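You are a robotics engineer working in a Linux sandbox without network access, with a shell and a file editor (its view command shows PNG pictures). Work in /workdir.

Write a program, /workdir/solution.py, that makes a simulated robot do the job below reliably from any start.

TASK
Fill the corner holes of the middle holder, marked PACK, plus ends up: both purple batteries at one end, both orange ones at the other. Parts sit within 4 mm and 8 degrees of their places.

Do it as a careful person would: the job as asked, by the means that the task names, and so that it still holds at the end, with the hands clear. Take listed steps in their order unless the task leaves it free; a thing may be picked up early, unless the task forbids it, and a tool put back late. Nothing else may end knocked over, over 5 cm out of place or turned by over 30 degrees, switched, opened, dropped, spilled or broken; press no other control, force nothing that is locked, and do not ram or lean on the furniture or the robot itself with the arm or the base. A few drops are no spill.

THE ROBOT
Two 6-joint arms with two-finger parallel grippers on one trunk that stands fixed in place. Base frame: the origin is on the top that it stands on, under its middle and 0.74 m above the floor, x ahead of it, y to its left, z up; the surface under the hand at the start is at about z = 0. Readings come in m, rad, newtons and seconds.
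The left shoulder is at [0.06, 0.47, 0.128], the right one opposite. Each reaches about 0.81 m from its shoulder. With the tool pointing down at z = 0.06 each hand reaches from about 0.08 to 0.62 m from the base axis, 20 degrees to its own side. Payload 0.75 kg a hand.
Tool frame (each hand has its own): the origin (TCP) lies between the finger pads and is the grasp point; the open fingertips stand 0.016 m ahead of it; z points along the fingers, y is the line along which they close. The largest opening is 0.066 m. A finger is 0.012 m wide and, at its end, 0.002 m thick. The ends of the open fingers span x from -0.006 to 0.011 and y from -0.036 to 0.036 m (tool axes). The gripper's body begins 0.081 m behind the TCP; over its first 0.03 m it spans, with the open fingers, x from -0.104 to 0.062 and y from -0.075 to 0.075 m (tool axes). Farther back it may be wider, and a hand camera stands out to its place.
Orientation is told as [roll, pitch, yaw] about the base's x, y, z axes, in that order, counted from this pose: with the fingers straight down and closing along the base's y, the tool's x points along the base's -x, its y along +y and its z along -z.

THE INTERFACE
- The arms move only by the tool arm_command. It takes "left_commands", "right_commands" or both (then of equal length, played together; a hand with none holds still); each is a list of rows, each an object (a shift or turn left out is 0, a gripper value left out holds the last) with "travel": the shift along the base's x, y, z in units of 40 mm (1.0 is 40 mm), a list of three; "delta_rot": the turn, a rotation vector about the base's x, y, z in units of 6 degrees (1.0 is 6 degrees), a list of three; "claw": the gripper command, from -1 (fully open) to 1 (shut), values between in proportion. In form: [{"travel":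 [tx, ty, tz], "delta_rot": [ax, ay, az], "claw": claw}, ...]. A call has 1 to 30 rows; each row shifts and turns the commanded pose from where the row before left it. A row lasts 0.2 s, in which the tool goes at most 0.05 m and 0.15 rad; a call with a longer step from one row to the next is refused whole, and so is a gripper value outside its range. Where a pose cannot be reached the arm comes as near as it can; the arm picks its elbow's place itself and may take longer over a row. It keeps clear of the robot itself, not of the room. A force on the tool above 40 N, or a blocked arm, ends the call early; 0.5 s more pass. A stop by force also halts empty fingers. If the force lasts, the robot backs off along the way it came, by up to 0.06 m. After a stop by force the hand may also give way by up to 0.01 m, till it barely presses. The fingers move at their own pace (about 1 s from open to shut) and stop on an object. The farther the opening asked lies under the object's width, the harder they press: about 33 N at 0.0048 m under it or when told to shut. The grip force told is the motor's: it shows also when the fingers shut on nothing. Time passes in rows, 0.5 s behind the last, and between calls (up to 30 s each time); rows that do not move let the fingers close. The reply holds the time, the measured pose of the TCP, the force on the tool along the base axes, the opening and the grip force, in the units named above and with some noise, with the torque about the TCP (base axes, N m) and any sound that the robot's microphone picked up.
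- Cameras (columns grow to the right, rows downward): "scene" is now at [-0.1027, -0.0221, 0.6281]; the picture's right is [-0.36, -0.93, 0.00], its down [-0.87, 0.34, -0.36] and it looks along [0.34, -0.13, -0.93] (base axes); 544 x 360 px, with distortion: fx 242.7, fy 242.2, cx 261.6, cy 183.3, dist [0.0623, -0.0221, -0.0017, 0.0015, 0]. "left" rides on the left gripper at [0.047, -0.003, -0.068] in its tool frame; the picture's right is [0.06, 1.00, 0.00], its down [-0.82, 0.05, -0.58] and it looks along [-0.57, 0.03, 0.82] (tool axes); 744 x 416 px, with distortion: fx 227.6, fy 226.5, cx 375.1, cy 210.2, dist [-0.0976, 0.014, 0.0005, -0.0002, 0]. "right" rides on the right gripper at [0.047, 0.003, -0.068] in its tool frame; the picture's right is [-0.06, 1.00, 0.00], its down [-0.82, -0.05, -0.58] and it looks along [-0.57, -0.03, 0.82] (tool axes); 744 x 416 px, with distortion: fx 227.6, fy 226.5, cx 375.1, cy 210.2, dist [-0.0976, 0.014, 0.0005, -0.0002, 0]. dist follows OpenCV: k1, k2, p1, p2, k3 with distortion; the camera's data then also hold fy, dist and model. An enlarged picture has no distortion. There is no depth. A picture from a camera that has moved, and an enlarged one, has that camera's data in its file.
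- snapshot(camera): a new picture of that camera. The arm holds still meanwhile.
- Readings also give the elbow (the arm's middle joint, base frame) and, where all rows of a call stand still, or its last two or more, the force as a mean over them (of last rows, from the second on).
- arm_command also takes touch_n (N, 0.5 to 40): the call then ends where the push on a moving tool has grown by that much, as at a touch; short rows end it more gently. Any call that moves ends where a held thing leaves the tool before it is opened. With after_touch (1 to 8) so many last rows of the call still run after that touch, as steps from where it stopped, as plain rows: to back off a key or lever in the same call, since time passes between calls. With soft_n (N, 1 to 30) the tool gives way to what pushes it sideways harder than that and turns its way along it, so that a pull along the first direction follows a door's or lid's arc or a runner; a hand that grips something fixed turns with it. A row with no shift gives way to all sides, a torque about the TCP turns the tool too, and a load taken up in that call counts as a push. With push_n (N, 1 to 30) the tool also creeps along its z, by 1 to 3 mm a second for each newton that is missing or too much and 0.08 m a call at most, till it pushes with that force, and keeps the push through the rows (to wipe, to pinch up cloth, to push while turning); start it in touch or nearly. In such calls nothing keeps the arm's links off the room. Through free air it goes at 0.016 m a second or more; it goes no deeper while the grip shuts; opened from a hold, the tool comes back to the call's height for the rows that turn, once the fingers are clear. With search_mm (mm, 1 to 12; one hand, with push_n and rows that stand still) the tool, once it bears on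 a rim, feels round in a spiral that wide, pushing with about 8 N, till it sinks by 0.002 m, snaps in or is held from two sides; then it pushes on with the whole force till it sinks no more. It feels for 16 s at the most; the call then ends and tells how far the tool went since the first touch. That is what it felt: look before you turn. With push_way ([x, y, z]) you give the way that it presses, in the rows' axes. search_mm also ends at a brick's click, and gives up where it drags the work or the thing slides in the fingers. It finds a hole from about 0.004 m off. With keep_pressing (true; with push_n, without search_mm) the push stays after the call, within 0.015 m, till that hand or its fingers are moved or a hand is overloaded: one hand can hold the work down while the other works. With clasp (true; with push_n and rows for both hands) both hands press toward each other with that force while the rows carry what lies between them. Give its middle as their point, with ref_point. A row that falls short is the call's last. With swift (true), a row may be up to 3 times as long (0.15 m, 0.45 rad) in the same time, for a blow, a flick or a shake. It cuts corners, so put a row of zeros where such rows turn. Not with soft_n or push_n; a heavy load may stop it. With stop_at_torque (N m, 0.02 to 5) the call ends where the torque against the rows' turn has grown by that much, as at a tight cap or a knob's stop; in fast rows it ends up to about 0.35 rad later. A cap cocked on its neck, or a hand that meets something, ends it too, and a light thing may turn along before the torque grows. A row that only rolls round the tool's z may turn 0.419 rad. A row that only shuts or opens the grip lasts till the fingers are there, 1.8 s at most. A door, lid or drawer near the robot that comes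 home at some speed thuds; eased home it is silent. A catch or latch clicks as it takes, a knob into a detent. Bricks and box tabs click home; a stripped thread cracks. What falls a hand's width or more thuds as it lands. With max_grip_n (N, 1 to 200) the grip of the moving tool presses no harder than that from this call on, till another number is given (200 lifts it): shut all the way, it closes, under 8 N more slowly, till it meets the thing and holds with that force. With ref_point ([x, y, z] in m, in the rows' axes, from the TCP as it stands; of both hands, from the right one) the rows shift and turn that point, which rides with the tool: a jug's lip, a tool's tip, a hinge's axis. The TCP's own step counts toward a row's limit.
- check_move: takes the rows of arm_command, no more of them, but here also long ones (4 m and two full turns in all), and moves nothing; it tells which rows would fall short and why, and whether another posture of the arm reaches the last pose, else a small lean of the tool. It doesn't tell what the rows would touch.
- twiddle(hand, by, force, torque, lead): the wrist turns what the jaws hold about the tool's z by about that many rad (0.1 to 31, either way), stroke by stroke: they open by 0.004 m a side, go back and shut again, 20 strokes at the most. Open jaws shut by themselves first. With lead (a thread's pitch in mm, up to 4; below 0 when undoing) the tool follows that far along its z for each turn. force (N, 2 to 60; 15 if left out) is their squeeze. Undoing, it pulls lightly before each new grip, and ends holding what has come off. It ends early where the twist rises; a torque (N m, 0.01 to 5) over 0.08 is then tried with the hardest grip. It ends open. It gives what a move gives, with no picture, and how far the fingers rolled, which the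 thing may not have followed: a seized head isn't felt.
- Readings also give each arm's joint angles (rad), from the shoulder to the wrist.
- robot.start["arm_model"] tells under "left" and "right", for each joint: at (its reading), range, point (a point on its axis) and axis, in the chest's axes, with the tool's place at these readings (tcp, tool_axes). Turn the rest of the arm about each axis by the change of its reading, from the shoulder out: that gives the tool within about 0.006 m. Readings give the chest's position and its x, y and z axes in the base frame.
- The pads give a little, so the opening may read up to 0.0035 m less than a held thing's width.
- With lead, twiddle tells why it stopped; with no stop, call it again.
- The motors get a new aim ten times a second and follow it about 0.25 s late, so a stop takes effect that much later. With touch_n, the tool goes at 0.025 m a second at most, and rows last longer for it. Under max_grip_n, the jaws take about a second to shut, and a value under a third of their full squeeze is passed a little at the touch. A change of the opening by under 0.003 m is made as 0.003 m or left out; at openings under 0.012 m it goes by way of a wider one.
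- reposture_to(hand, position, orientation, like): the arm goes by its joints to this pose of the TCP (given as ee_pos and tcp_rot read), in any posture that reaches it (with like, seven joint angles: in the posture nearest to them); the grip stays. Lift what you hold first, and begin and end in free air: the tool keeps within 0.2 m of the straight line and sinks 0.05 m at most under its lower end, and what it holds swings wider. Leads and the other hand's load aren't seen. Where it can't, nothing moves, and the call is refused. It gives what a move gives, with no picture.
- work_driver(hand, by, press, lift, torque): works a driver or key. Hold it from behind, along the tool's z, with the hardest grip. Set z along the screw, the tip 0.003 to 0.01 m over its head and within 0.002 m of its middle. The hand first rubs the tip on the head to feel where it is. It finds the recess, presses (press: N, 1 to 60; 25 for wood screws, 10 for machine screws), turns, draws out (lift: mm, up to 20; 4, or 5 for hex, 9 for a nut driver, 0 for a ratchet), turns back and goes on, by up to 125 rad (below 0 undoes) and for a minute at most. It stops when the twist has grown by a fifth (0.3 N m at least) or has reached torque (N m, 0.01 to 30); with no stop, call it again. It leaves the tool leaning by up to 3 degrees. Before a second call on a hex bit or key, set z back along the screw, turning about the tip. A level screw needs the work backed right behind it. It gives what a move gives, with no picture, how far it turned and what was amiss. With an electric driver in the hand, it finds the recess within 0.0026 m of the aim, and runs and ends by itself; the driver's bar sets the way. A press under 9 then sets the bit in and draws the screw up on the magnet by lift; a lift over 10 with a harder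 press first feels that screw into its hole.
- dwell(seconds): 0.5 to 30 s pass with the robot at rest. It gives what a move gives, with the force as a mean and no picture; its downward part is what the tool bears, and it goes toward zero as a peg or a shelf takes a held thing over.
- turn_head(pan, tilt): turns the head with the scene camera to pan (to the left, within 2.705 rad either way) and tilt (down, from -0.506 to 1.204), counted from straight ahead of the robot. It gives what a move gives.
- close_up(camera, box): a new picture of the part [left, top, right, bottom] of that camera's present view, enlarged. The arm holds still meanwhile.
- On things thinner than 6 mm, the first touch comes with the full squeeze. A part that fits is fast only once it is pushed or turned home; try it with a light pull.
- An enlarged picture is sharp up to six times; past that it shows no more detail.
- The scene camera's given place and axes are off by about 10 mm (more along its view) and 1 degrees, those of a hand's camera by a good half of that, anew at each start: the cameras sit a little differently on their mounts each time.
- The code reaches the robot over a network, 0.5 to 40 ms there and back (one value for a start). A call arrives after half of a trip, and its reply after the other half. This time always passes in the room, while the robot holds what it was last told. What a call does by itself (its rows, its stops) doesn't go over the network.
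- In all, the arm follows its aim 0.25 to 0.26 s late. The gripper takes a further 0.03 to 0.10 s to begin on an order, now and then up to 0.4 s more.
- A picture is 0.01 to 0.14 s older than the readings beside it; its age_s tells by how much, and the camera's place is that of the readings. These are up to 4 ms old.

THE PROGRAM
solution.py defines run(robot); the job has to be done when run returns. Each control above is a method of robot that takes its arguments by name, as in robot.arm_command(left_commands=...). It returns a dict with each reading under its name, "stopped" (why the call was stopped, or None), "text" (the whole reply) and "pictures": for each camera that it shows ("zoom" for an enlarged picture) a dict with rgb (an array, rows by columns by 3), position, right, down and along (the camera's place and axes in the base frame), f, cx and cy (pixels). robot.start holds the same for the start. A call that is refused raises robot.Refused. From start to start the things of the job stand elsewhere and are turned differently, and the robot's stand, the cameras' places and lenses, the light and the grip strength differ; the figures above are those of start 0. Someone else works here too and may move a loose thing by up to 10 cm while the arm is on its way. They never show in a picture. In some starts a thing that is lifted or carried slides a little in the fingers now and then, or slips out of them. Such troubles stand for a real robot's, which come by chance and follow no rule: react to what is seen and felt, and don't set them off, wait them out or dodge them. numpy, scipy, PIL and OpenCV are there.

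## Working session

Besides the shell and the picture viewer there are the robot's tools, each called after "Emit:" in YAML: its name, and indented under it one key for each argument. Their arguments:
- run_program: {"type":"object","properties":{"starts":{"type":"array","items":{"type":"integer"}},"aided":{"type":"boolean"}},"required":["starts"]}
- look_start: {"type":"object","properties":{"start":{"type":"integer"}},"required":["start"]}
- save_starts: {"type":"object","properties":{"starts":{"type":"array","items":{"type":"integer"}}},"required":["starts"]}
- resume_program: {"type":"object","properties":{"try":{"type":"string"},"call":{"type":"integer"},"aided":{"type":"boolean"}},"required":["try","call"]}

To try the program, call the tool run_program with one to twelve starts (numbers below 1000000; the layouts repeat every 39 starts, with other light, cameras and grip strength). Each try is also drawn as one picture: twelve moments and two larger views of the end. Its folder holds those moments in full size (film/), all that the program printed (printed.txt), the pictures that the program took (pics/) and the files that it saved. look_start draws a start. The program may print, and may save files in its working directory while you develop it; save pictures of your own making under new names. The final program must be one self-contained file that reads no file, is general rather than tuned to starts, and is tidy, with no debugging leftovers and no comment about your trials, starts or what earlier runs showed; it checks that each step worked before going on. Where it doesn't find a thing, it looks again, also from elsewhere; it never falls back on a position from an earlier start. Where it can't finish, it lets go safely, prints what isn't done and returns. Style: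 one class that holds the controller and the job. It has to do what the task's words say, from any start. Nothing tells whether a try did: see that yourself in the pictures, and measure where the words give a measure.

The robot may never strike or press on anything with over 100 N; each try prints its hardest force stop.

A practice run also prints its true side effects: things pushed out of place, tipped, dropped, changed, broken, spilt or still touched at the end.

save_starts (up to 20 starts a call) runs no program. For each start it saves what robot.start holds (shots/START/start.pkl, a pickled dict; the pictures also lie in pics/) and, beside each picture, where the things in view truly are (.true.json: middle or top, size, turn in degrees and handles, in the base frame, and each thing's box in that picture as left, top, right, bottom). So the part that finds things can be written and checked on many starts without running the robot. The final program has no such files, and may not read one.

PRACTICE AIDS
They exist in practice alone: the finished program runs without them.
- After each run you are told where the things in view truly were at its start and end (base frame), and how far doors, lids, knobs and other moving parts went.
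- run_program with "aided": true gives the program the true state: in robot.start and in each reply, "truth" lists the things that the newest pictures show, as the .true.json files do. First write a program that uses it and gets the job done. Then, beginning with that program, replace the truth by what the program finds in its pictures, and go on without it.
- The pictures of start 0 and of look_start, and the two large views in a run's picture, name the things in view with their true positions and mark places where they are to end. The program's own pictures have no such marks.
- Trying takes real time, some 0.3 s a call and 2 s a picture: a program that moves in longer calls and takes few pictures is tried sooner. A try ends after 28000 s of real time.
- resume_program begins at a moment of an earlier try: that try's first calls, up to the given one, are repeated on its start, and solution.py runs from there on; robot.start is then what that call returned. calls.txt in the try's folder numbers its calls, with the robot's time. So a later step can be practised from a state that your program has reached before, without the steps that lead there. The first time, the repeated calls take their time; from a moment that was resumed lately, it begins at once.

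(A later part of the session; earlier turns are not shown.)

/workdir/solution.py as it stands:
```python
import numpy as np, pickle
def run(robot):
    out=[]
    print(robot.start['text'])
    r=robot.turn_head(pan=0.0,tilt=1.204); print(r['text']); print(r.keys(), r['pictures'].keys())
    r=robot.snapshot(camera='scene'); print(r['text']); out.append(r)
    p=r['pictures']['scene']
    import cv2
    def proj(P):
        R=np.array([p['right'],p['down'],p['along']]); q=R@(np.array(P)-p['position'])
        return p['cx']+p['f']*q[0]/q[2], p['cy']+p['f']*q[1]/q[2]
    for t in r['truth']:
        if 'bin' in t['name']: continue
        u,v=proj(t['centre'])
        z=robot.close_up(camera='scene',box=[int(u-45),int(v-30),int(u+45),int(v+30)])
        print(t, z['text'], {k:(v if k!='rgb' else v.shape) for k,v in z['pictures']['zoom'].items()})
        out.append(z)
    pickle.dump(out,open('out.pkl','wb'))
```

Emit:
run_program:
  starts: [0]
  aided: true

```text
start 0: the program ran to its end; ended at 2 s after 9 calls; force stops 0; side effects: none; picture: runs/004_start0/film.png
truly, at the start (base frame, m): purple battery middle [0.111, 0.032, 0.056], turned -70.0 degrees; purple battery middle [0.169, -0.264, 0.007], turned -119.0 degrees; orange battery middle [0.228, 0.146, 0.025], turned 41.0 degrees; orange battery middle [0.005, 0.11, 0.025], turned 47.0 degrees; small stock bin middle [0.5, 0.33, 0.035], turned -93.0 degrees; alkaline rack middle [0.131, -0.196, 0.015], turned -120.0 degrees; lithium rack middle [0.11, 0.31, 0.015], turned -90.0 degrees; small stock bin middle [0.5, 0.47, 0.035], turned -88.0 degrees; pack holder middle [0.11, 0.05, 0.015], turned -90.0 degrees
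truly, at the end (base frame, m): purple battery middle [0.111, 0.032, 0.056], turned -70.0 degrees; purple battery middle [0.169, -0.264, 0.007], turned -119.0 degrees; orange battery middle [0.228, 0.146, 0.025], turned 41.0 degrees; orange battery middle [0.005, 0.11, 0.025], turned 47.0 degrees; small stock bin middle [0.5, 0.33, 0.035], turned -93.0 degrees; alkaline rack middle [0.131, -0.196, 0.015], turned -120.0 degrees; lithium rack middle [0.11, 0.31, 0.015], turned -90.0 degrees; small stock bin middle [0.5, 0.47, 0.035], turned -88.0 degrees; pack holder middle [0.11, 0.05, 0.015], turned -90.0 degrees
'down': array([-9.320e-01,  8.000e-04, -3.624e-01]), 'along': array([ 3.624e-01, -3.000e-04, -9.320e-01]), 'f': 1453.3, 'cx': -284.2, 'cy': 234.5, 'age_s': 0.093, 'rgb': (358, 544, 3)}
{'name': 'orange battery', 'centre': [0.228, 0.146, 0.025], 'size': [0.014, 0.014, 0.05], 'yaw': 41.0, 'tilt': 0, 'foot_top_z': [0.0, 0.051]} 5.98 times; it has an f, cx and cy of its own {'position': array([-0.0986, -0.    ,  0.6281]), 'right': array([-8.e-04, -1.e+00,  0.e+00]), 'down': array([-9.320e-01,  8.000e-04, -3.624e-01]), 'along': array([ 3.624e-01, -3.000e-04, -9.320e-01]), 'f': 1451.4, 'cx': 584.3, 'cy': 365.5, 'age_s': 0.1, 'rgb': (358, 544, 3)}
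{'name': 'orange battery', 'centre': [0.005, 0.11, 0.025], 'size': [0.014, 0.014, 0.05], 'yaw': 47.0, 'tilt': 0, 'foot_top_z': [0.0, 0.051]} 5.99 times; it has an f, cx and cy of its own {'position': array([-0.0986, -0.    ,  0.6281]), 'right': array([-8.e-04, -1.e+00,  0.e+00]), 'down': array([-9.320e-01,  8.000e-04, -3.624e-01]), 'along': array([ 3.624e-01, -3.000e-04, -9.320e-01]), 'f': 1453.3, 'cx': 537.3, 'cy': -111.9, 'age_s': 0.117, 'rgb': (358, 544, 3)}
{'name': 'alkaline rack', 'centre': [0.131, -0.196, 0.015], 'size': [0.11, 0.075, 0.03], 'yaw': -120.0, 'tilt': 0, 'foot_top_z': [0.0, 0.03]} 5.97 times; it has an f, cx and cy of its own {'position': array([-0.0986, -0.    ,  0.6281]), 'right': array([-8.e-04, -1.e+00,  0.e+00]), 'down': array([-9.320e-01,  8.000e-04, -3.624e-01]), 'along': array([ 3.624e-01, -3.000e-04, -9.320e-01]), 'f': 1449.4, 'cx': -154.9, 'cy': 163.1, 'age_s': 0.1, 'rgb': (358, 544, 3)}
{'name': 'lithium rack', 'centre': [0.11, 0.31, 0.015], 'size': [0.11, 0.075, 0.03], 'yaw': -90.0, 'tilt': 0, 'foot_top_z': [0.0, 0.03]} 6.00 times; it has an f, cx and cy of its own {'position': array([-0.0986, -0.    ,  0.6281]), 'right': array([-8.e-04, -1.e+00,  0.e+00]), 'down': array([-9.320e-01,  8.000e-04, -3.624e-01]), 'along': array([ 3.624e-01, -3.000e-04, -9.320e-01]), 'f': 1455.3, 'cx': 960.6, 'cy': 120.9, 'age_s': 0.106, 'rgb': (358, 544, 3)}
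{'name': 'pack holder', 'centre': [0.11, 0.05, 0.015], 'size': [0.11, 0.075, 0.03], 'yaw': -90.0, 'tilt': 0, 'foot_top_z': [0.0, 0.03]} 5.96 times; it has an f, cx and cy of its own {'position': array([-0.0986, -0.    ,  0.6281]), 'right': array([-8.e-04, -1.e+00,  0.e+00]), 'down': array([-9.320e-01,  8.000e-04, -3.624e-01]), 'along': array([ 3.624e-01, -3.000e-04, -9.320e-01]), 'f': 1447.5, 'cx': 388.3, 'cy': 121.3, 'age_s': 0.09, 'rgb': (358, 544, 3)}
```

```bash
cd /workdir; ls -R runs/004_start0; cat runs/004_start0/calls.txt; head -c 2500 runs/004_start0/printed.txt; cat > mont.py <<'E'
import sys,cv2,numpy as np
def mont(ims,cols,scale=1.0):
    h=max(i.shape[0] for i in ims); w=max(i.shape[1] for i in ims)
    rows=(len(ims)+cols-1)//cols
    M=np.zeros((rows*h,cols*w,3),np.uint8)
    for k,i in enumerate(ims):
        M[k//cols*h:k//cols*h+i.shape[0],k%cols*w:k%cols*w+i.shape[1]]=i
    if scale!=1: M=cv2.resize(M,None,fx=scale,fy=scale,interpolation=cv2.INTER_AREA if scale<1 else cv2.INTER_CUBIC)
    return M
if __name__=='__main__':
    out,cols,scale=sys.argv[1],int(sys.argv[2]),float(sys.argv[3])
    cv2.imwrite(out,mont([cv2.imread(f) for f in sys.argv[4:]],cols,scale))
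E
python3 mont.py /tmp/m.png 3 1 runs/004_start0/pics/00[2-9]*.png
```

```text
runs/004_start0:
calls.txt
film
film.png
out.pkl
pics
printed.txt
solution.py

runs/004_start0/film:
00_0s.png
01_0s.png
02_0s.png
03_1s.png
04_1s.png
05_1s.png
06_1s.png
07_1s.png
08_1s.png
09_2s.png
10_2s.png
11_2s.png

runs/004_start0/pics:
000_left.json
000_left.png
000_right.json
000_right.png
000_scene.json
000_scene.png
002_scene.json
002_scene.png
003_zoom.json
003_zoom.png
004_zoom.json
004_zoom.png
005_zoom.json
005_zoom.png
006_zoom.json
006_zoom.png
007_zoom.json
007_zoom.png
008_zoom.json
008_zoom.png
009_zoom.json
009_zoom.png
1 1.3 s turn_head
2 1.3 s snapshot
3 1.4 s close_up
4 1.5 s close_up
5 1.5 s close_up
6 1.6 s close_up
7 1.6 s close_up
8 1.6 s close_up
9 1.7 s close_up
t: 0.0
left_ee_pos: [0.3554, 0.2178, 0.2163]
left_tcp_rot: [0.009, 0.013, -0.005]
left_ft_force: [-0.6, -0.6, -0.6]
left_wrist_torque: [0.0, -0.02, -0.01]
left_gripper_width: 0.066
left_grip_force: 0.0
left_joint angles: [0.705, 0.106, 0.0, 1.477, 0.002, 1.573, 0.7]
left_elbow: [0.1299, 0.4111, 0.42]
right_ee_pos: [0.333, -0.1154, 0.2368]
right_tcp_rot: [-0.012, 0.008, 0.002]
right_ft_force: [-1.4, 0.0, -0.2]
right_wrist_torque: [0.01, -0.02, -0.04]
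right_gripper_width: 0.066
right_grip_force: 0.1
right_joint angles: [0.915, 0.332, 0.0, 1.091, 0.0, 1.733, 0.911]
right_elbow: [0.1538, -0.3481, 0.3921]
chest position: [-0.0001, 0.0, 0.128]
chest axes: [[1.0, -0.0004, 0.0], [0.0004, 1.0, 0.0], [0.0, 0.0, 1.0]]
head pan, tilt: [-0.37, 1.201]
t: 1.3
left_ee_pos: [0.3552, 0.2179, 0.2162]
left_tcp_rot: [0.009, 0.013, -0.003]
left_ft_force: [0.6, -0.1, 0.6]
left_wrist_torque: [0.11, 0.05, 0.03]
left_gripper_width: 0.066
left_grip_force: 0.2
left_joint angles: [0.705, 0.106, 0.0, 1.477, 0.003, 1.573, 0.7]
left_elbow: [0.1299, 0.4111, 0.42]
right_ee_pos: [0.3333, -0.1154, 0.2368]
right_tcp_rot: [-0.014, 0.007, 0.002]
right_ft_force: [-2.4, -1.3, -0.9]
right_wrist_torque: [0.06, -0.07, -0.01]
right_gripper_width: 0.066
right_grip_force: 0.1
right_joint angles: [0.915, 0.332, 0.0, 1.091, -0.002, 1.735, 0.911]
right_elbow: [0.1538, -0.3481, 0.3921]
chest position: [-0.0001, 0.0, 0.128]
chest axes: [[1.0, 0.0, 0.0], [0.0, 1.0, 0.0], [0.0, 0.0, 1.0]]
head pan, tilt: [-0.002, 1.201]
dict_keys(['stopped', 'text', 't', 'left_ee_pos', 'left_tcp_rot', 'left_ft_force', 'left_wrist_torque', 'left_gripper_width', 'left_grip_force', 'left_joint angles', 'left_elbow', 'right_ee_pos', 'right_tcp_rot', 'right_ft_force', 'right_wrist_torque', 'right_gripper_width', 'right_grip_force', 'right_joint angles', 'right_elbow', 'chest position', 'chest axes', 'head pan, tilt', 'truth', 'pictures']) dict_keys([])
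taken
{'name': 'purple battery', 'centre': [0.111, 0.032, 0.056], 'size': [0.014, 0.014, 0.05], 'yaw': -70.0, 'tilt': 0, 'foot_top_z': [0.03, 0.081]} 5.96 times; it has an f, cx and cy of its own {'position': array([-0.0986, -0.    ,  0.6281]), 'right': array([-8.e-04, -1.e+00,  0.e+00]), 'down': array([-9.320e-01,  8.000e-04, -3.624e-01]), 'along': array([ 3.624e-01, -3.000e-04, -9.320e-01]), 'f': 1447.5, 'cx': 352.9, 'cy': 150.9, 'age_s': 0.12, 'rgb': (358, 544, 3)}
{'name': 'purple battery', 'centre': [0.169, -0.264, 0.007], 'size': [0.014, 0.014, 0.05], 'yaw': -119.0, 'tilt': 90
```

View /tmp/m.png

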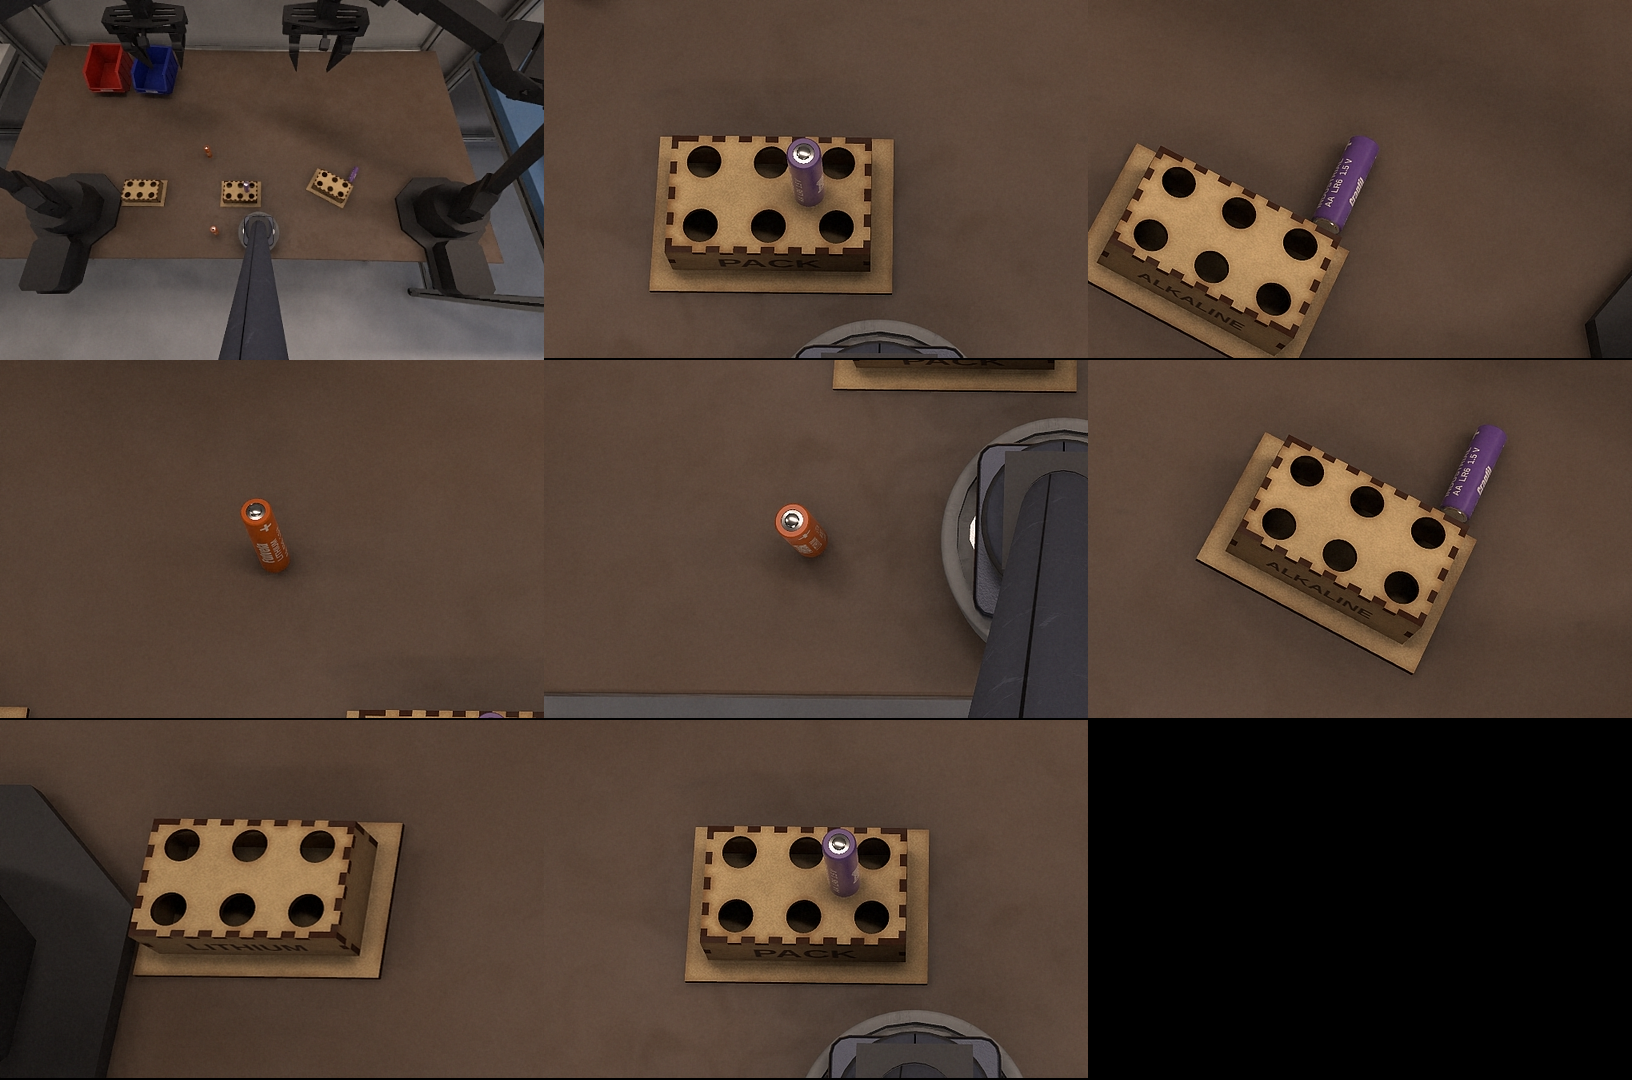

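View /workdir/runs/004_start0/film.png

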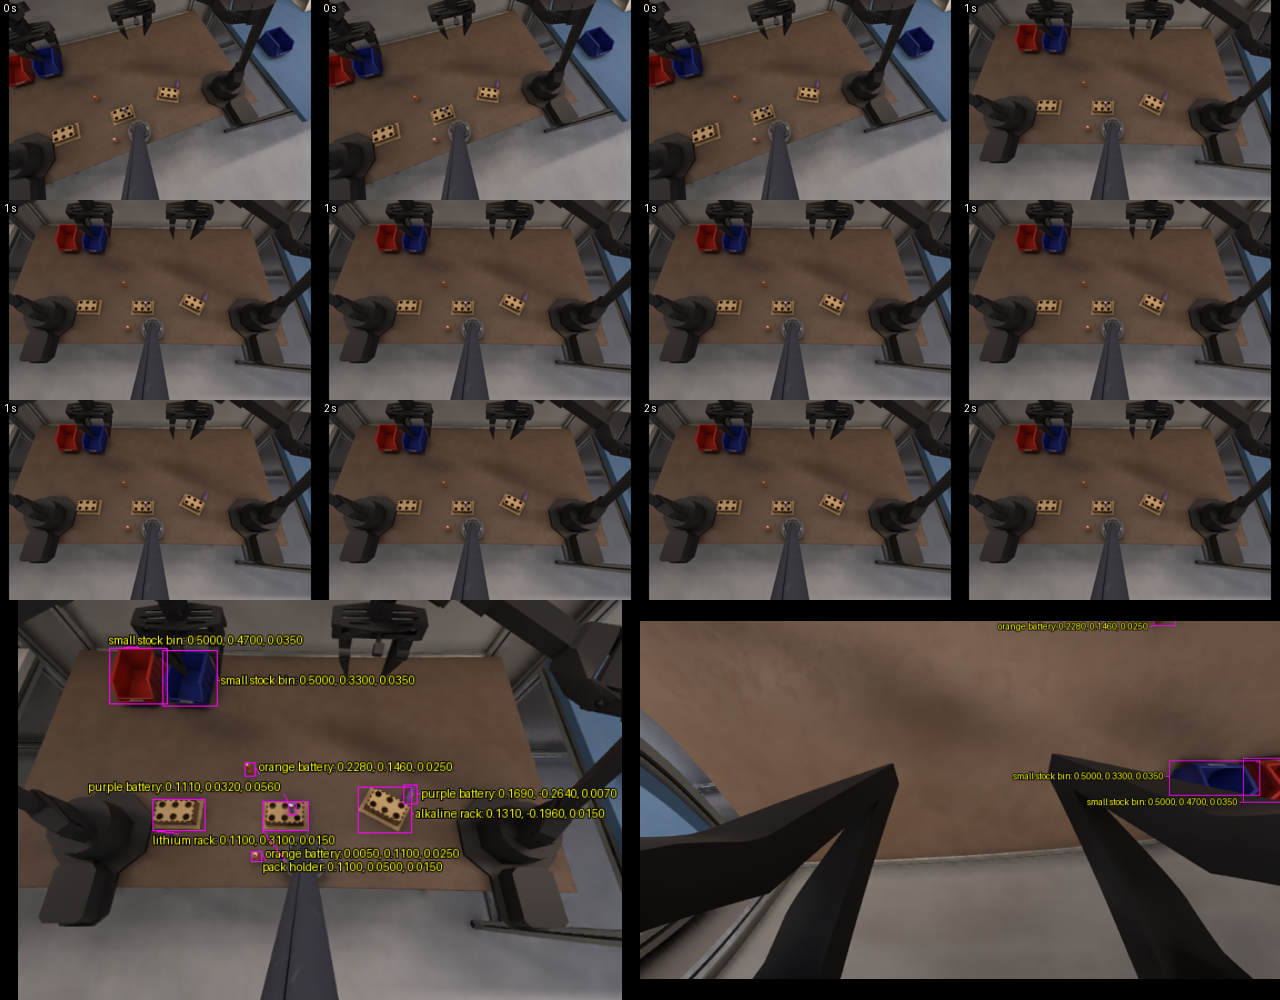

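```bash
cd /workdir; mkdir -p dev; cat > dev/xlib.py <<'E'
import numpy as np, pickle, cv2
from scipy.spatial.transform import Rotation as Rot
np.set_printoptions(precision=4,suppress=True,linewidth=160)
R0=np.diag([-1.,1,-1])
def rpy(r,p,y): return Rot.from_euler('xyz',[r,p,y]).as_matrix()@R0
def to_rpy(R): return Rot.from_matrix(R@R0).as_euler('xyz')
class X:
    def __init__(s,robot):
        s.r=robot; s.last=robot.start; s.log=[]
        s.cmd={h:s.pose(h) for h in ('left','right')}
    def pose(s,h): return np.array(s.last[h+'_ee_pos']),rpy(*s.last[h+'_tcp_rot'])
    def rows(s,h,p,R,step=0.04,astep=0.14,n=None,frm=None):
        p0,Rc=frm or s.cmd[h]
        d=np.array(p)-p0; w=Rot.from_matrix(R@Rc.T).as_rotvec()
        n=n or max(1,int(np.ceil(max(np.linalg.norm(d)/step,np.linalg.norm(w)/astep))))
        return [{'travel':list(d/n/0.04),'delta_rot':list(np.degrees(w)/n/6)} for _ in range(n)]
    def go(s,h,p,R=None,claw=None,still=0,step=0.04,n=None,quiet=False,**kw):
        R=s.cmd[h][1] if R is None else R
        rows=s.rows(h,p,R,step,n=n)+[{} for _ in range(still)]
        if claw is not None: rows[0]['claw']=claw
        for k in range(0,len(rows),30):
            s.last=s.r.arm_command(**{h+'_commands':rows[k:k+30]},**kw)
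        s.cmd[h]=(np.array(p,float),R)
        if not quiet: s.show(h)
        return s.last
    def show(s,h):
        q,Q=s.pose(h); p,R=s.cmd[h]; L=s.last
        print(f"t={L['t']:.1f}",h,'cmd',p,'err mm',((q-p)*1e3).round(1),'deg',np.degrees(Rot.from_matrix(Q@R.T).as_rotvec()).round(1),'F',L[h+'_ft_force'],'w',L[h+'_gripper_width'],L[h+'_grip_force'],L['stopped'] or '')
    def snap(s,c,tag=''):
        r=s.r.snapshot(camera=c); s.log.append((tag,s.last,r)); return r
    def zoom(s,c,box,tag=''):
        r=s.r.close_up(camera=c,box=box); s.log.append((tag,s.last,r)); return r
    def save(s): pickle.dump(s.log,open('out.pkl','wb'))
E
cat > dev/e1.py <<'E'
def run(robot):
    x=X(robot)
    x.last=robot.turn_head(pan=0.0,tilt=1.204)
    r=x.go('right',[0.38,-0.3,0.22],rpy(0,0,0)); print(r['text']); print(r['pictures'].keys())
    x.go('left',[0.2,0.15,0.2],rpy(0,0,-1.57))
    x.snap('left'); x.snap('scene')
    c=robot.check_move(left_commands=x.rows('left',[0.11,0.08,0.07],rpy(0,0,-1.57),n=1)); print(c)
    x.go('left',[0.11,0.1,0.15],rpy(0,0,-1.57)); print(x.last['left_joint angles'])
    x.snap('left'); x.snap('scene')
    x.go('right',[0.36,-0.15,0.15],rpy(0,-0.3,2.5)); print(x.last['right_joint angles'])
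    x.snap('right')
    x.go('left',[0.11,0.1,0.15],rpy(0,0,-3.0)); print(x.last['left_joint angles'])
    x.snap('left'); x.snap('scene'); x.snap('right')
    x.go('left',[0.11,0.1,0.15],rpy(0,0,-1.5)); print(x.last['left_joint angles'])
    x.go('left',[0.11,0.1,0.15],rpy(0,0,0)); print(x.last['left_joint angles'])
    x.snap('left'); x.snap('scene'); x.snap('right')
    for d in [(1,0,0)]*6+[(-1,0,0)]*6+[(0,1,0)]*5+[(0,-1,0)]*5+[(0,0,-1)]*5+[(0,0,1)]*5:
        x.go('left',x.cmd['left'][0]+np.array(d)*0.002)
    x.save()
E
cat dev/xlib.py dev/e1.py > solution.py
```

```text
(no output)
```

Emit:
run_program:
  starts: [1]
  aided: true

```text
start 1: the program ran to its end; ended at 44 s after 52 calls; force stops 0; side effects: none; picture: runs/005_start1/film.png
truly, at the start (base frame, m): purple battery middle [0.111, 0.032, 0.056], turned -70.0 degrees; purple battery middle [0.167, -0.052, 0.025], turned 3.0 degrees; orange battery middle [-0.003, 0.125, 0.025], turned 59.0 degrees; orange battery middle [0.243, 0.128, 0.025], turned 77.0 degrees; pack holder middle [0.11, 0.05, 0.015], turned -90.0 degrees; lithium rack middle [0.11, 0.31, 0.015], turned -90.0 degrees; small stock bin middle [0.5, 0.33, 0.035], turned -93.0 degrees; alkaline rack middle [0.11, -0.21, 0.015], turned -90.0 degrees; small stock bin middle [0.5, 0.47, 0.035], turned -88.0 degrees
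truly, at the end (base frame, m): purple battery middle [0.111, 0.032, 0.056], turned -70.0 degrees; purple battery middle [0.167, -0.052, 0.025], turned 3.0 degrees; orange battery middle [-0.003, 0.125, 0.025], turned 59.0 degrees; orange battery middle [0.243, 0.128, 0.025], turned 77.0 degrees; pack holder middle [0.11, 0.05, 0.015], turned -90.0 degrees; lithium rack middle [0.11, 0.31, 0.015], turned -90.0 degrees; alkaline rack middle [0.11, -0.21, 0.015], turned -90.0 degrees
0.0659 0.0 
t=28.3 left cmd [0.112 0.1   0.15 ] err mm [ 3.2  2.  -2.4] deg [ 0.7 -0.3 -0.3] F [1.1, -1.1, 0.7] w 0.0659 0.0 
t=29.1 left cmd [0.11 0.1  0.15] err mm [ 1.8  1.6 -2.3] deg [ 0.7 -0.3 -0.3] F [0.1, -1.0, -0.5] w 0.0659 0.0 
t=29.8 left cmd [0.11  0.102 0.15 ] err mm [ 1.6 -0.1 -2.6] deg [ 0.8 -0.3 -0.3] F [1.0, -5.9, 0.6] w 0.0659 0.1 
t=30.5 left cmd [0.11  0.104 0.15 ] err mm [ 1.4  0.5 -5.9] deg [ 1.3 -0.2 -0.3] F [1.6, -7.4, 0.5] w 0.0659 0.0 
t=31.2 left cmd [0.11  0.106 0.15 ] err mm [ 1.1  0.7 -5.2] deg [ 1.3 -0.2 -0.3] F [1.0, -8.5, 1.4] w 0.0659 0.0 
t=32.0 left cmd [0.11  0.108 0.15 ] err mm [ 0.6  0.2 -5.5] deg [ 1.3 -0.2 -0.3] F [-0.3, -7.4, 0.8] w 0.0659 0.0 
t=32.7 left cmd [0.11 0.11 0.15] err mm [ 0.9  0.9 -5.5] deg [ 1.3 -0.2 -0.3] F [1.4, -7.5, 1.0] w 0.0659 0.0 
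t=33.4 left cmd [0.11  0.108 0.15 ] err mm [ 0.9  3.  -5.5] deg [ 1.3 -0.2 -0.3] F [1.3, -0.8, -1.8] w 0.0659 0.1 
t=34.2 left cmd [0.11  0.106 0.15 ] err mm [ 0.7  3.6 -4.2] deg [ 1.1 -0.3 -0.3] F [-0.6, 3.0, -2.6] w 0.0659 0.1 
t=34.9 left cmd [0.11  0.104 0.15 ] err mm [ 0.9  3.7 -1.7] deg [ 0.7 -0.3 -0.3] F [0.4, 4.5, -2.1] w 0.0659 0.0 
t=35.6 left cmd [0.11  0.102 0.15 ] err mm [ 0.7  4.4 -1.3] deg [ 0.6 -0.3 -0.3] F [-0.3, 6.6, -2.6] w 0.0659 0.1 
t=36.4 left cmd [0.11 0.1  0.15] err mm [ 1.1  4.3 -2.1] deg [ 0.6 -0.3 -0.3] F [-0.8, 6.0, -1.2] w 0.0659 0.1 
t=37.1 left cmd [0.11  0.1   0.148] err mm [ 1.2  3.7 -1.2] deg [ 0.8 -0.3 -0.3] F [0.2, 5.5, -0.6] w 0.0659 0.2 
t=37.8 left cmd [0.11  0.1   0.146] err mm [0.9 2.3 0.8] deg [ 0.4 -0.4 -0.3] F [-0.2, 1.3, 2.1] w 0.0659 0.1 
t=38.5 left cmd [0.11  0.1   0.144] err mm [0.9 1.5 2. ] deg [ 0.3 -0.4 -0.3] F [0.0, 0.6, 1.4] w 0.0659 0.1 
t=39.3 left cmd [0.11  0.1   0.142] err mm [1.2 0.7 2.5] deg [-0.  -0.4 -0.3] F [-0.1, -0.7, 3.2] w 0.0659 0.0 
t=40.0 left cmd [0.11 0.1  0.14] err mm [0.8 0.5 3. ] deg [-0.  -0.4 -0.3] F [0.1, -1.0, 3.0] w 0.0659 0.0 
t=40.7 left cmd [0.11  0.1   0.142] err mm [0.8 0.5 0.7] deg [ 0.1 -0.4 -0.3] F [-0.9, 1.7, -0.3] w 0.0659 0.1 
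t=41.5 left cmd [0.11  0.1   0.144] err mm [ 0.8  0.9 -1.3] deg [ 0.2 -0.4 -0.3] F [-0.4, 2.0, 0.0] w 0.0659 0.1 
t=42.2 left cmd [0.11  0.1   0.146] err mm [ 0.8  2.7 -3.3] deg [ 0.7 -0.3 -0.3] F [-1.1, 4.6, -1.4] w 0.0659 0.1 
t=42.9 left cmd [0.11  0.1   0.148] err mm [ 0.6  3.7 -4.8] deg [ 1.  -0.3 -0.3] F [-0.5, 4.3, -2.1] w 0.0659 0.1 
t=43.6 left cmd [0.11 0.1  0.15] err mm [ 0.5  3.5 -5.8] deg [ 1.1 -0.3 -0.3] F [-0.7, 3.7, -2.7] w 0.0659 0.1
```

```bash
cd /workdir; head -62 runs/005_start1/printed.txt | cut -c1-400; ls runs/005_start1/pics/*.png | xargs -n1 basename | tr '\n' ' '
```

```text
t=3.4 right cmd [ 0.38 -0.3   0.22] err mm [ 1.1 -1.1 -0.6] deg [ 0.2  0.6 -0.1] F [6.5, 4.3, 2.1] w 0.0659 0.1 
t: 3.4
left_ee_pos: [0.283, 0.352, 0.2726]
left_tcp_rot: [0.007, 0.012, -0.002]
left_ft_force: [-1.2, 0.5, -1.0]
left_wrist_torque: [-0.12, -0.14, -0.03]
left_gripper_width: 0.0659
left_grip_force: 0.0
left_joint angles: [0.487, -0.333, 0.0, 1.766, -0.002, 1.723, 0.485]
left_elbow: [0.023, 0.49, 0.431]
right_ee_pos: [0.3811, -0.3011, 0.2194]
right_tcp_rot: [0.003, 0.011, -0.002]
right_ft_force: [6.5, 4.3, 2.1]
right_wrist_torque: [-0.16, 0.11, 0.0]
right_gripper_width: 0.0659
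right_grip_force: 0.1
right_joint angles: [0.48, 0.016, 0.0, 1.581, 0.007, 1.553, 0.482]
right_elbow: [0.1172, -0.44, 0.4272]
right joints allow a turn about the tool's z of: [2.443, -3.491]
chest position: [0.0, 0.0002, 0.1281]
chest axes: [[1.0, 0.0, 0.0], [0.0, 1.0, 0.0], [0.0, 0.0, 1.0]]
head pan, tilt: [0.002, 1.201]
dict_keys([])
t=6.5 left cmd [0.2  0.15 0.2 ] err mm [ 0.4  3.4 -0.4] deg [0.6 0.7 0.5] F [-2.0, 3.7, -1.6] w 0.0659 0.1 
{'stopped': None, 'text': 'every row is in reach', 'every row is in reach': '', 'truth': [{'name': 'purple battery', 'centre': [0.111, 0.032, 0.056], 'size': [0.014, 0.014, 0.05], 'yaw': -70.0, 'tilt': 0, 'foot_top_z': [0.03, 0.081]}, {'name': 'purple battery', 'centre': [0.167, -0.052, 0.025], 'size': [0.014, 0.014, 0.05], 'yaw': 3.0, 'tilt': 0, 'foot_top_z': [0.0, 0.051]}, {'name': 'orange batte
t=7.7 left cmd [0.11 0.1  0.15] err mm [-0.6  0.3  4.9] deg [-0.5  0.3 -0.2] F [0.0, -0.4, 2.9] w 0.0659 0.1 
[1.435, 0.068, 0.0, 1.735, 0.007, 1.333, -0.141]
t=11.9 right cmd [ 0.36 -0.15  0.15] err mm [-1.1 -4.5  3.3] deg [-1.2  1.7 -0.4] F [-6.6, -4.7, -1.7] w 0.0659 0.0 
[0.679, 0.339, 0.0, 1.393, 0.293, 1.524, -1.843]
t=14.7 left cmd [0.11 0.1  0.15] err mm [ 0.9  2.8 -1.3] deg [1.  0.8 0.2] F [-0.2, 3.7, -0.8] w 0.0659 0.2 
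[1.426, 0.082, 0.0, 1.737, 0.012, 1.342, -1.574]
t=17.5 left cmd [0.11 0.1  0.15] err mm [ 1.3  0.8 -3. ] deg [ 0.4  0.5 -0.5] F [0.4, -4.0, 0.2] w 0.0659 0.0 
[1.428, 0.082, 0.0, 1.742, 0.009, 1.326, -0.082]
t=20.2 left cmd [0.11 0.1  0.15] err mm [ 1.5  1.7 -3. ] deg [ 0.7 -0.4 -0.5] F [0.3, 1.3, -1.0] w 0.0659 0.0 
[1.436, 0.082, 0.0, 1.744, -0.007, 1.328, 1.428]
t=21.0 left cmd [0.112 0.1   0.15 ] err mm [-0.5  1.7 -2.9] deg [ 0.7 -0.4 -0.5] F [-0.2, 1.6, -1.5] w 0.0659 0.1 
t=21.8 left cmd [0.114 0.1   0.15 ] err mm [-0.1  2.  -2.9] deg [ 0.7 -0.4 -0.2] F [0.0, 1.3, -0.9] w 0.0659 0.1 
t=22.5 left cmd [0.116 0.1   0.15 ] err mm [-0.9  2.  -2.7] deg [ 0.7 -0.4 -0.2] F [-0.5, 1.2, -1.1] w 0.0659 0.0 
t=23.2 left cmd [0.118 0.1   0.15 ] err mm [-0.   2.4 -2.6] deg [ 0.7 -0.3 -0.2] F [-1.2, 1.8, -1.7] w 0.0659 0.0 
t=24.0 left cmd [0.12 0.1  0.15] err mm [-0.9  2.7 -2.8] deg [ 0.7 -0.3 -0.2] F [-0.9, 3.7, -1.9] w 0.0659 0.0 
t=24.7 left cmd [0.122 0.1   0.15 ] err mm [-0.9  3.  -2.5] deg [ 0.7 -0.3 -0.2] F [-0.8, 4.6, -1.4] w 0.0659 0.1 
t=25.4 left cmd [0.12 0.1  0.15] err mm [ 0.9  2.9 -2.4] deg [ 0.7 -0.3 -0.2] F [-0.4, 1.6, -1.3] w 0.0659 0.1 
t=26.1 left cmd [0.118 0.1   0.15 ] err mm [ 1.5  2.5 -2.3] deg [ 0.7 -0.3 -0.3] F [1.2, -0.2, 0.8] w 0.0659 0.0 
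t=26.9 left cmd [0.116 0.1   0.15 ] err mm [ 1.9  2.3 -2.4] deg [ 0.7 -0.3 -0.3] F [0.1, -1.4, 0.4] w 0.0659 0.0 
t=27.6 left cmd [0.114 0.1   0.15 ] err mm [ 2.4  2.  -2.4] deg [ 0.7 -0.3 -0.3] F [0.8, -1.9, 1.6] w 0.0659 0.0 
t=28.3 left cmd [0.112 0.1   0.15 ] err mm [ 3.2  2.  -2.4] deg [ 0.7 -0.3 -0.3] F [1.1, -1.1, 0.7] w 0.0659 0.0 
t=29.1 left cmd [0.11 0.1  0.15] err mm [ 1.8  1.6 -2.3] deg [ 0.7 -0.3 -0.3] F [0.1, -1.0, -0.5] w 0.0659 0.0 
t=29.8 left cmd [0.11  0.102 0.15 ] err mm [ 1.6 -0.1 -2.6] deg [ 0.8 -0.3 -0.3] F [1.0, -5.9, 0.6] w 0.0659 0.1 
t=30.5 left cmd [0.11  0.104 0.15 ] err mm [ 1.4  0.5 -5.9] deg [ 1.3 -0.2 -0.3] F [1.6, -7.4, 0.5] w 0.0659 0.0 
t=31.2 left cmd [0.11  0.106 0.15 ] err mm [ 1.1  0.7 -5.2] deg [ 1.3 -0.2 -0.3] F [1.0, -8.5, 1.4] w 0.0659 0.0 
t=32.0 left cmd [0.11  0.108 0.15 ] err mm [ 0.6  0.2 -5.5] deg [ 1.3 -0.2 -0.3] F [-0.3, -7.4, 0.8] w 0.0659 0.0 
t=32.7 left cmd [0.11 0.11 0.15] err mm [ 0.9  0.9 -5.5] deg [ 1.3 -0.2 -0.3] F [1.4, -7.5, 1.0] w 0.0659 0.0 
t=33.4 left cmd [0.11  0.108 0.15 ] err mm [ 0.9  3.  -5.5] deg [ 1.3 -0.2 -0.3] F [1.3, -0.8, -1.8] w 0.0659 0.1 
t=34.2 left cmd [0.11  0.106 0.15 ] err mm [ 0.7  3.6 -4.2] deg [ 1.1 -0.3 -0.3] F [-0.6, 3.0, -2.6] w 0.0659 0.1 
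t=34.9 left cmd [0.11  0.104 0.15 ] err mm [ 0.9  3.7 -1.7] deg [ 0.7 -0.3 -0.3] F [0.4, 4.5, -2.1] w 0.0659 0.0 
t=35.6 left cmd [0.11  0.102 0.15 ] err mm [ 0.7  4.4 -1.3] deg [ 0.6 -0.3 -0.3] F [-0.3, 6.6, -2.6] w 0.0659 0.1 
t=36.4 left cmd [0.11 0.1  0.15] err mm [ 1.1  4.3 -2.1] deg [ 0.6 -0.3 -0.3] F [-0.8, 6.0, -1.2] w 0.0659 0.1 
t=37.1 left cmd [0.11  0.1   0.148] err mm [ 1.2  3.7 -1.2] deg [ 0.8 -0.3 -0.3] F [0.2, 5.5, -0.6] w 0.0659 0.2 
t=37.8 left cmd [0.11  0.1   0.146] err mm [0.9 2.3 0.8] deg [ 0.4 -0.4 -0.3] F [-0.2, 1.3, 2.1] w 0.0659 0.1 
t=38.5 left cmd [0.11  0.1   0.144] err mm [0.9 1.5 2. ] deg [ 0.3 -0.4 -0.3] F [0.0, 0.6, 1.4] w 0.0659 0.1 
t=39.3 left cmd [0.11  0.1   0.142] err mm [1.2 0.7 2.5] deg [-0.  -0.4 -0.3] F [-0.1, -0.7, 3.2] w 0.0659 0.0 
t=40.0 left cmd [0.11 0.1  0.14] err mm [0.8 0.5 3. ] deg [-0.  -0.4 -0.3] F [0.1, -1.0, 3.0] w 0.0659 0.0 
000_left.png 000_right.png 000_scene.png 005_left.png 006_scene.png 009_left.png 010_scene.png 012_right.png 015_left.png 016_scene.png 017_right.png 021_left.png 022_scene.png 023_right.png 
```

```bash
cd /workdir/runs/005_start1/pics; python3 /workdir/mont.py /tmp/m.png 2 1 009_left.png 012_right.png 015_left.png 017_right.png 021_left.png 023_right.png 010_scene.png 022_scene.png
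```

```text
(no output)
```

View /tmp/m.png

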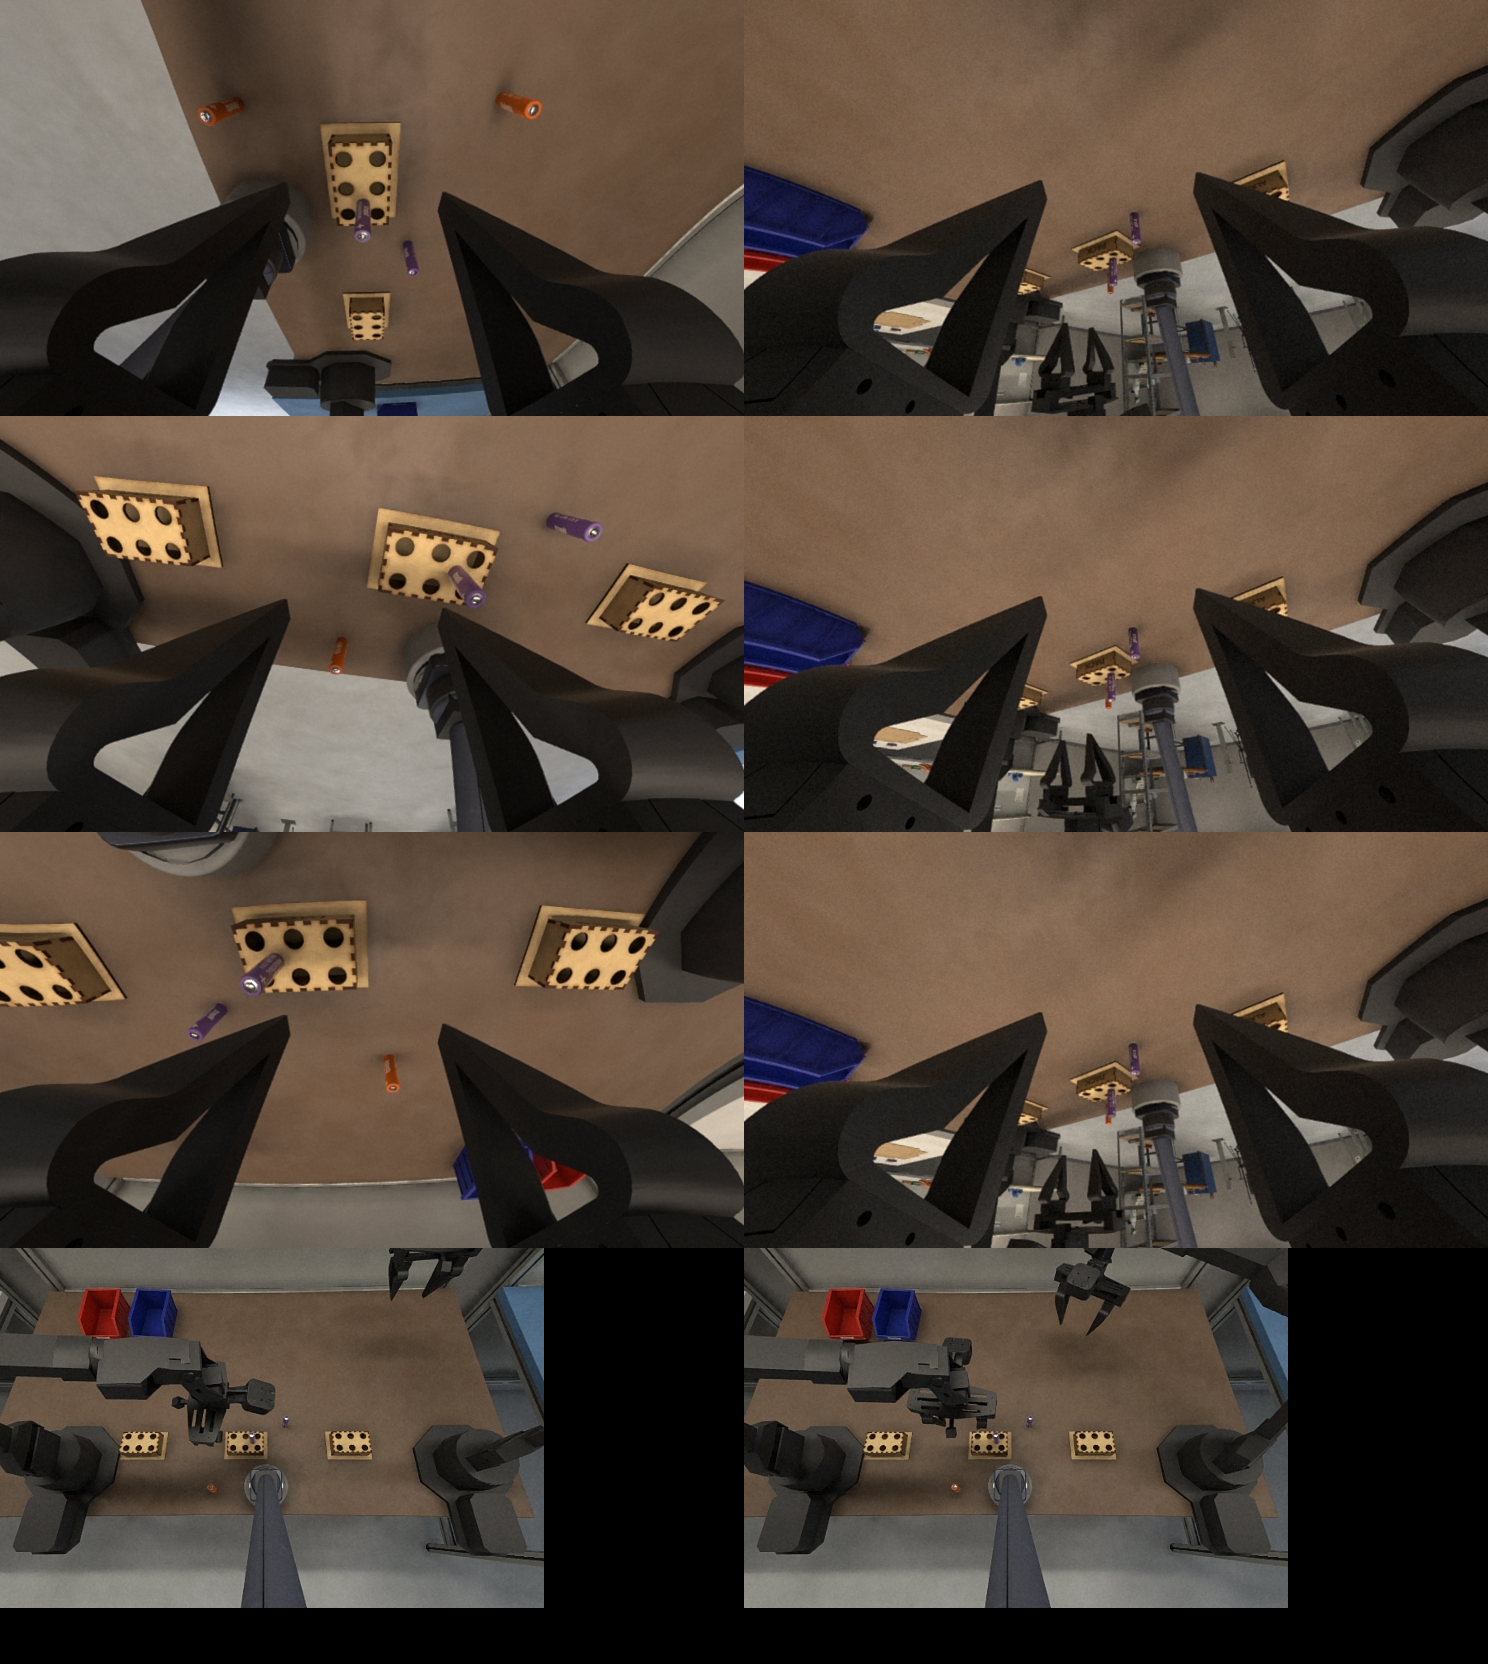

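```bash
cd /workdir; python3 mont.py /tmp/m.png 6 0.5 $(for i in $(seq 2 31); do echo shots/$i/pics/000_scene.png; done)
cat > dev/e2.py <<'E'
def proj(p,P):
    R=np.array([p['right'],p['down'],p['along']]); q=R@(np.array(P)-p['position'])
    return p['cx']+p['f']*q[0]/q[2], p['cy']+p['f']*q[1]/q[2]
def run(robot):
    x=X(robot)
    x.go('right',[0.38,-0.3,0.22],rpy(0,0,0))
    x.go('left',[0.2,0.25,0.2],rpy(0,0,-1.57))
    def both(tag,P,half=90):
        p=x.snap('left',tag)['pictures']['left']
        u,v=proj(p,P)
        x.zoom('left',[int(u-half*1.79),int(max(v-half,0)),int(u+half*1.79),int(max(v-half,0)+2*half)],tag)
    C=[0.11,0.21,0.03]
    x.go('left',[0.11,0.21,0.12],rpy(0,0,-1.57)); both('h',C)
    x.go('left',[0.11,0.21,0.07],rpy(0,0,-1.57)); both('h',C,110)
    x.go('left',[0.13,0.21,0.07],rpy(0,0,0)); both('h',C,110)
    x.go('left',[0.15,0.21,0.06],rpy(0,0,0)); both('h',C,110)
    x.go('left',[0.3,0.1,0.12],rpy(0,0,0))
    for c in (-1,0,0.55,1):
        x.go('left',x.cmd['left'][0],claw=c,still=3)
        x.snap('left','f'); x.zoom('left',[248,110,496,249],'f')
    x.save()
E
cat dev/xlib.py dev/e2.py > solution.py
```

```text
(no output)
```

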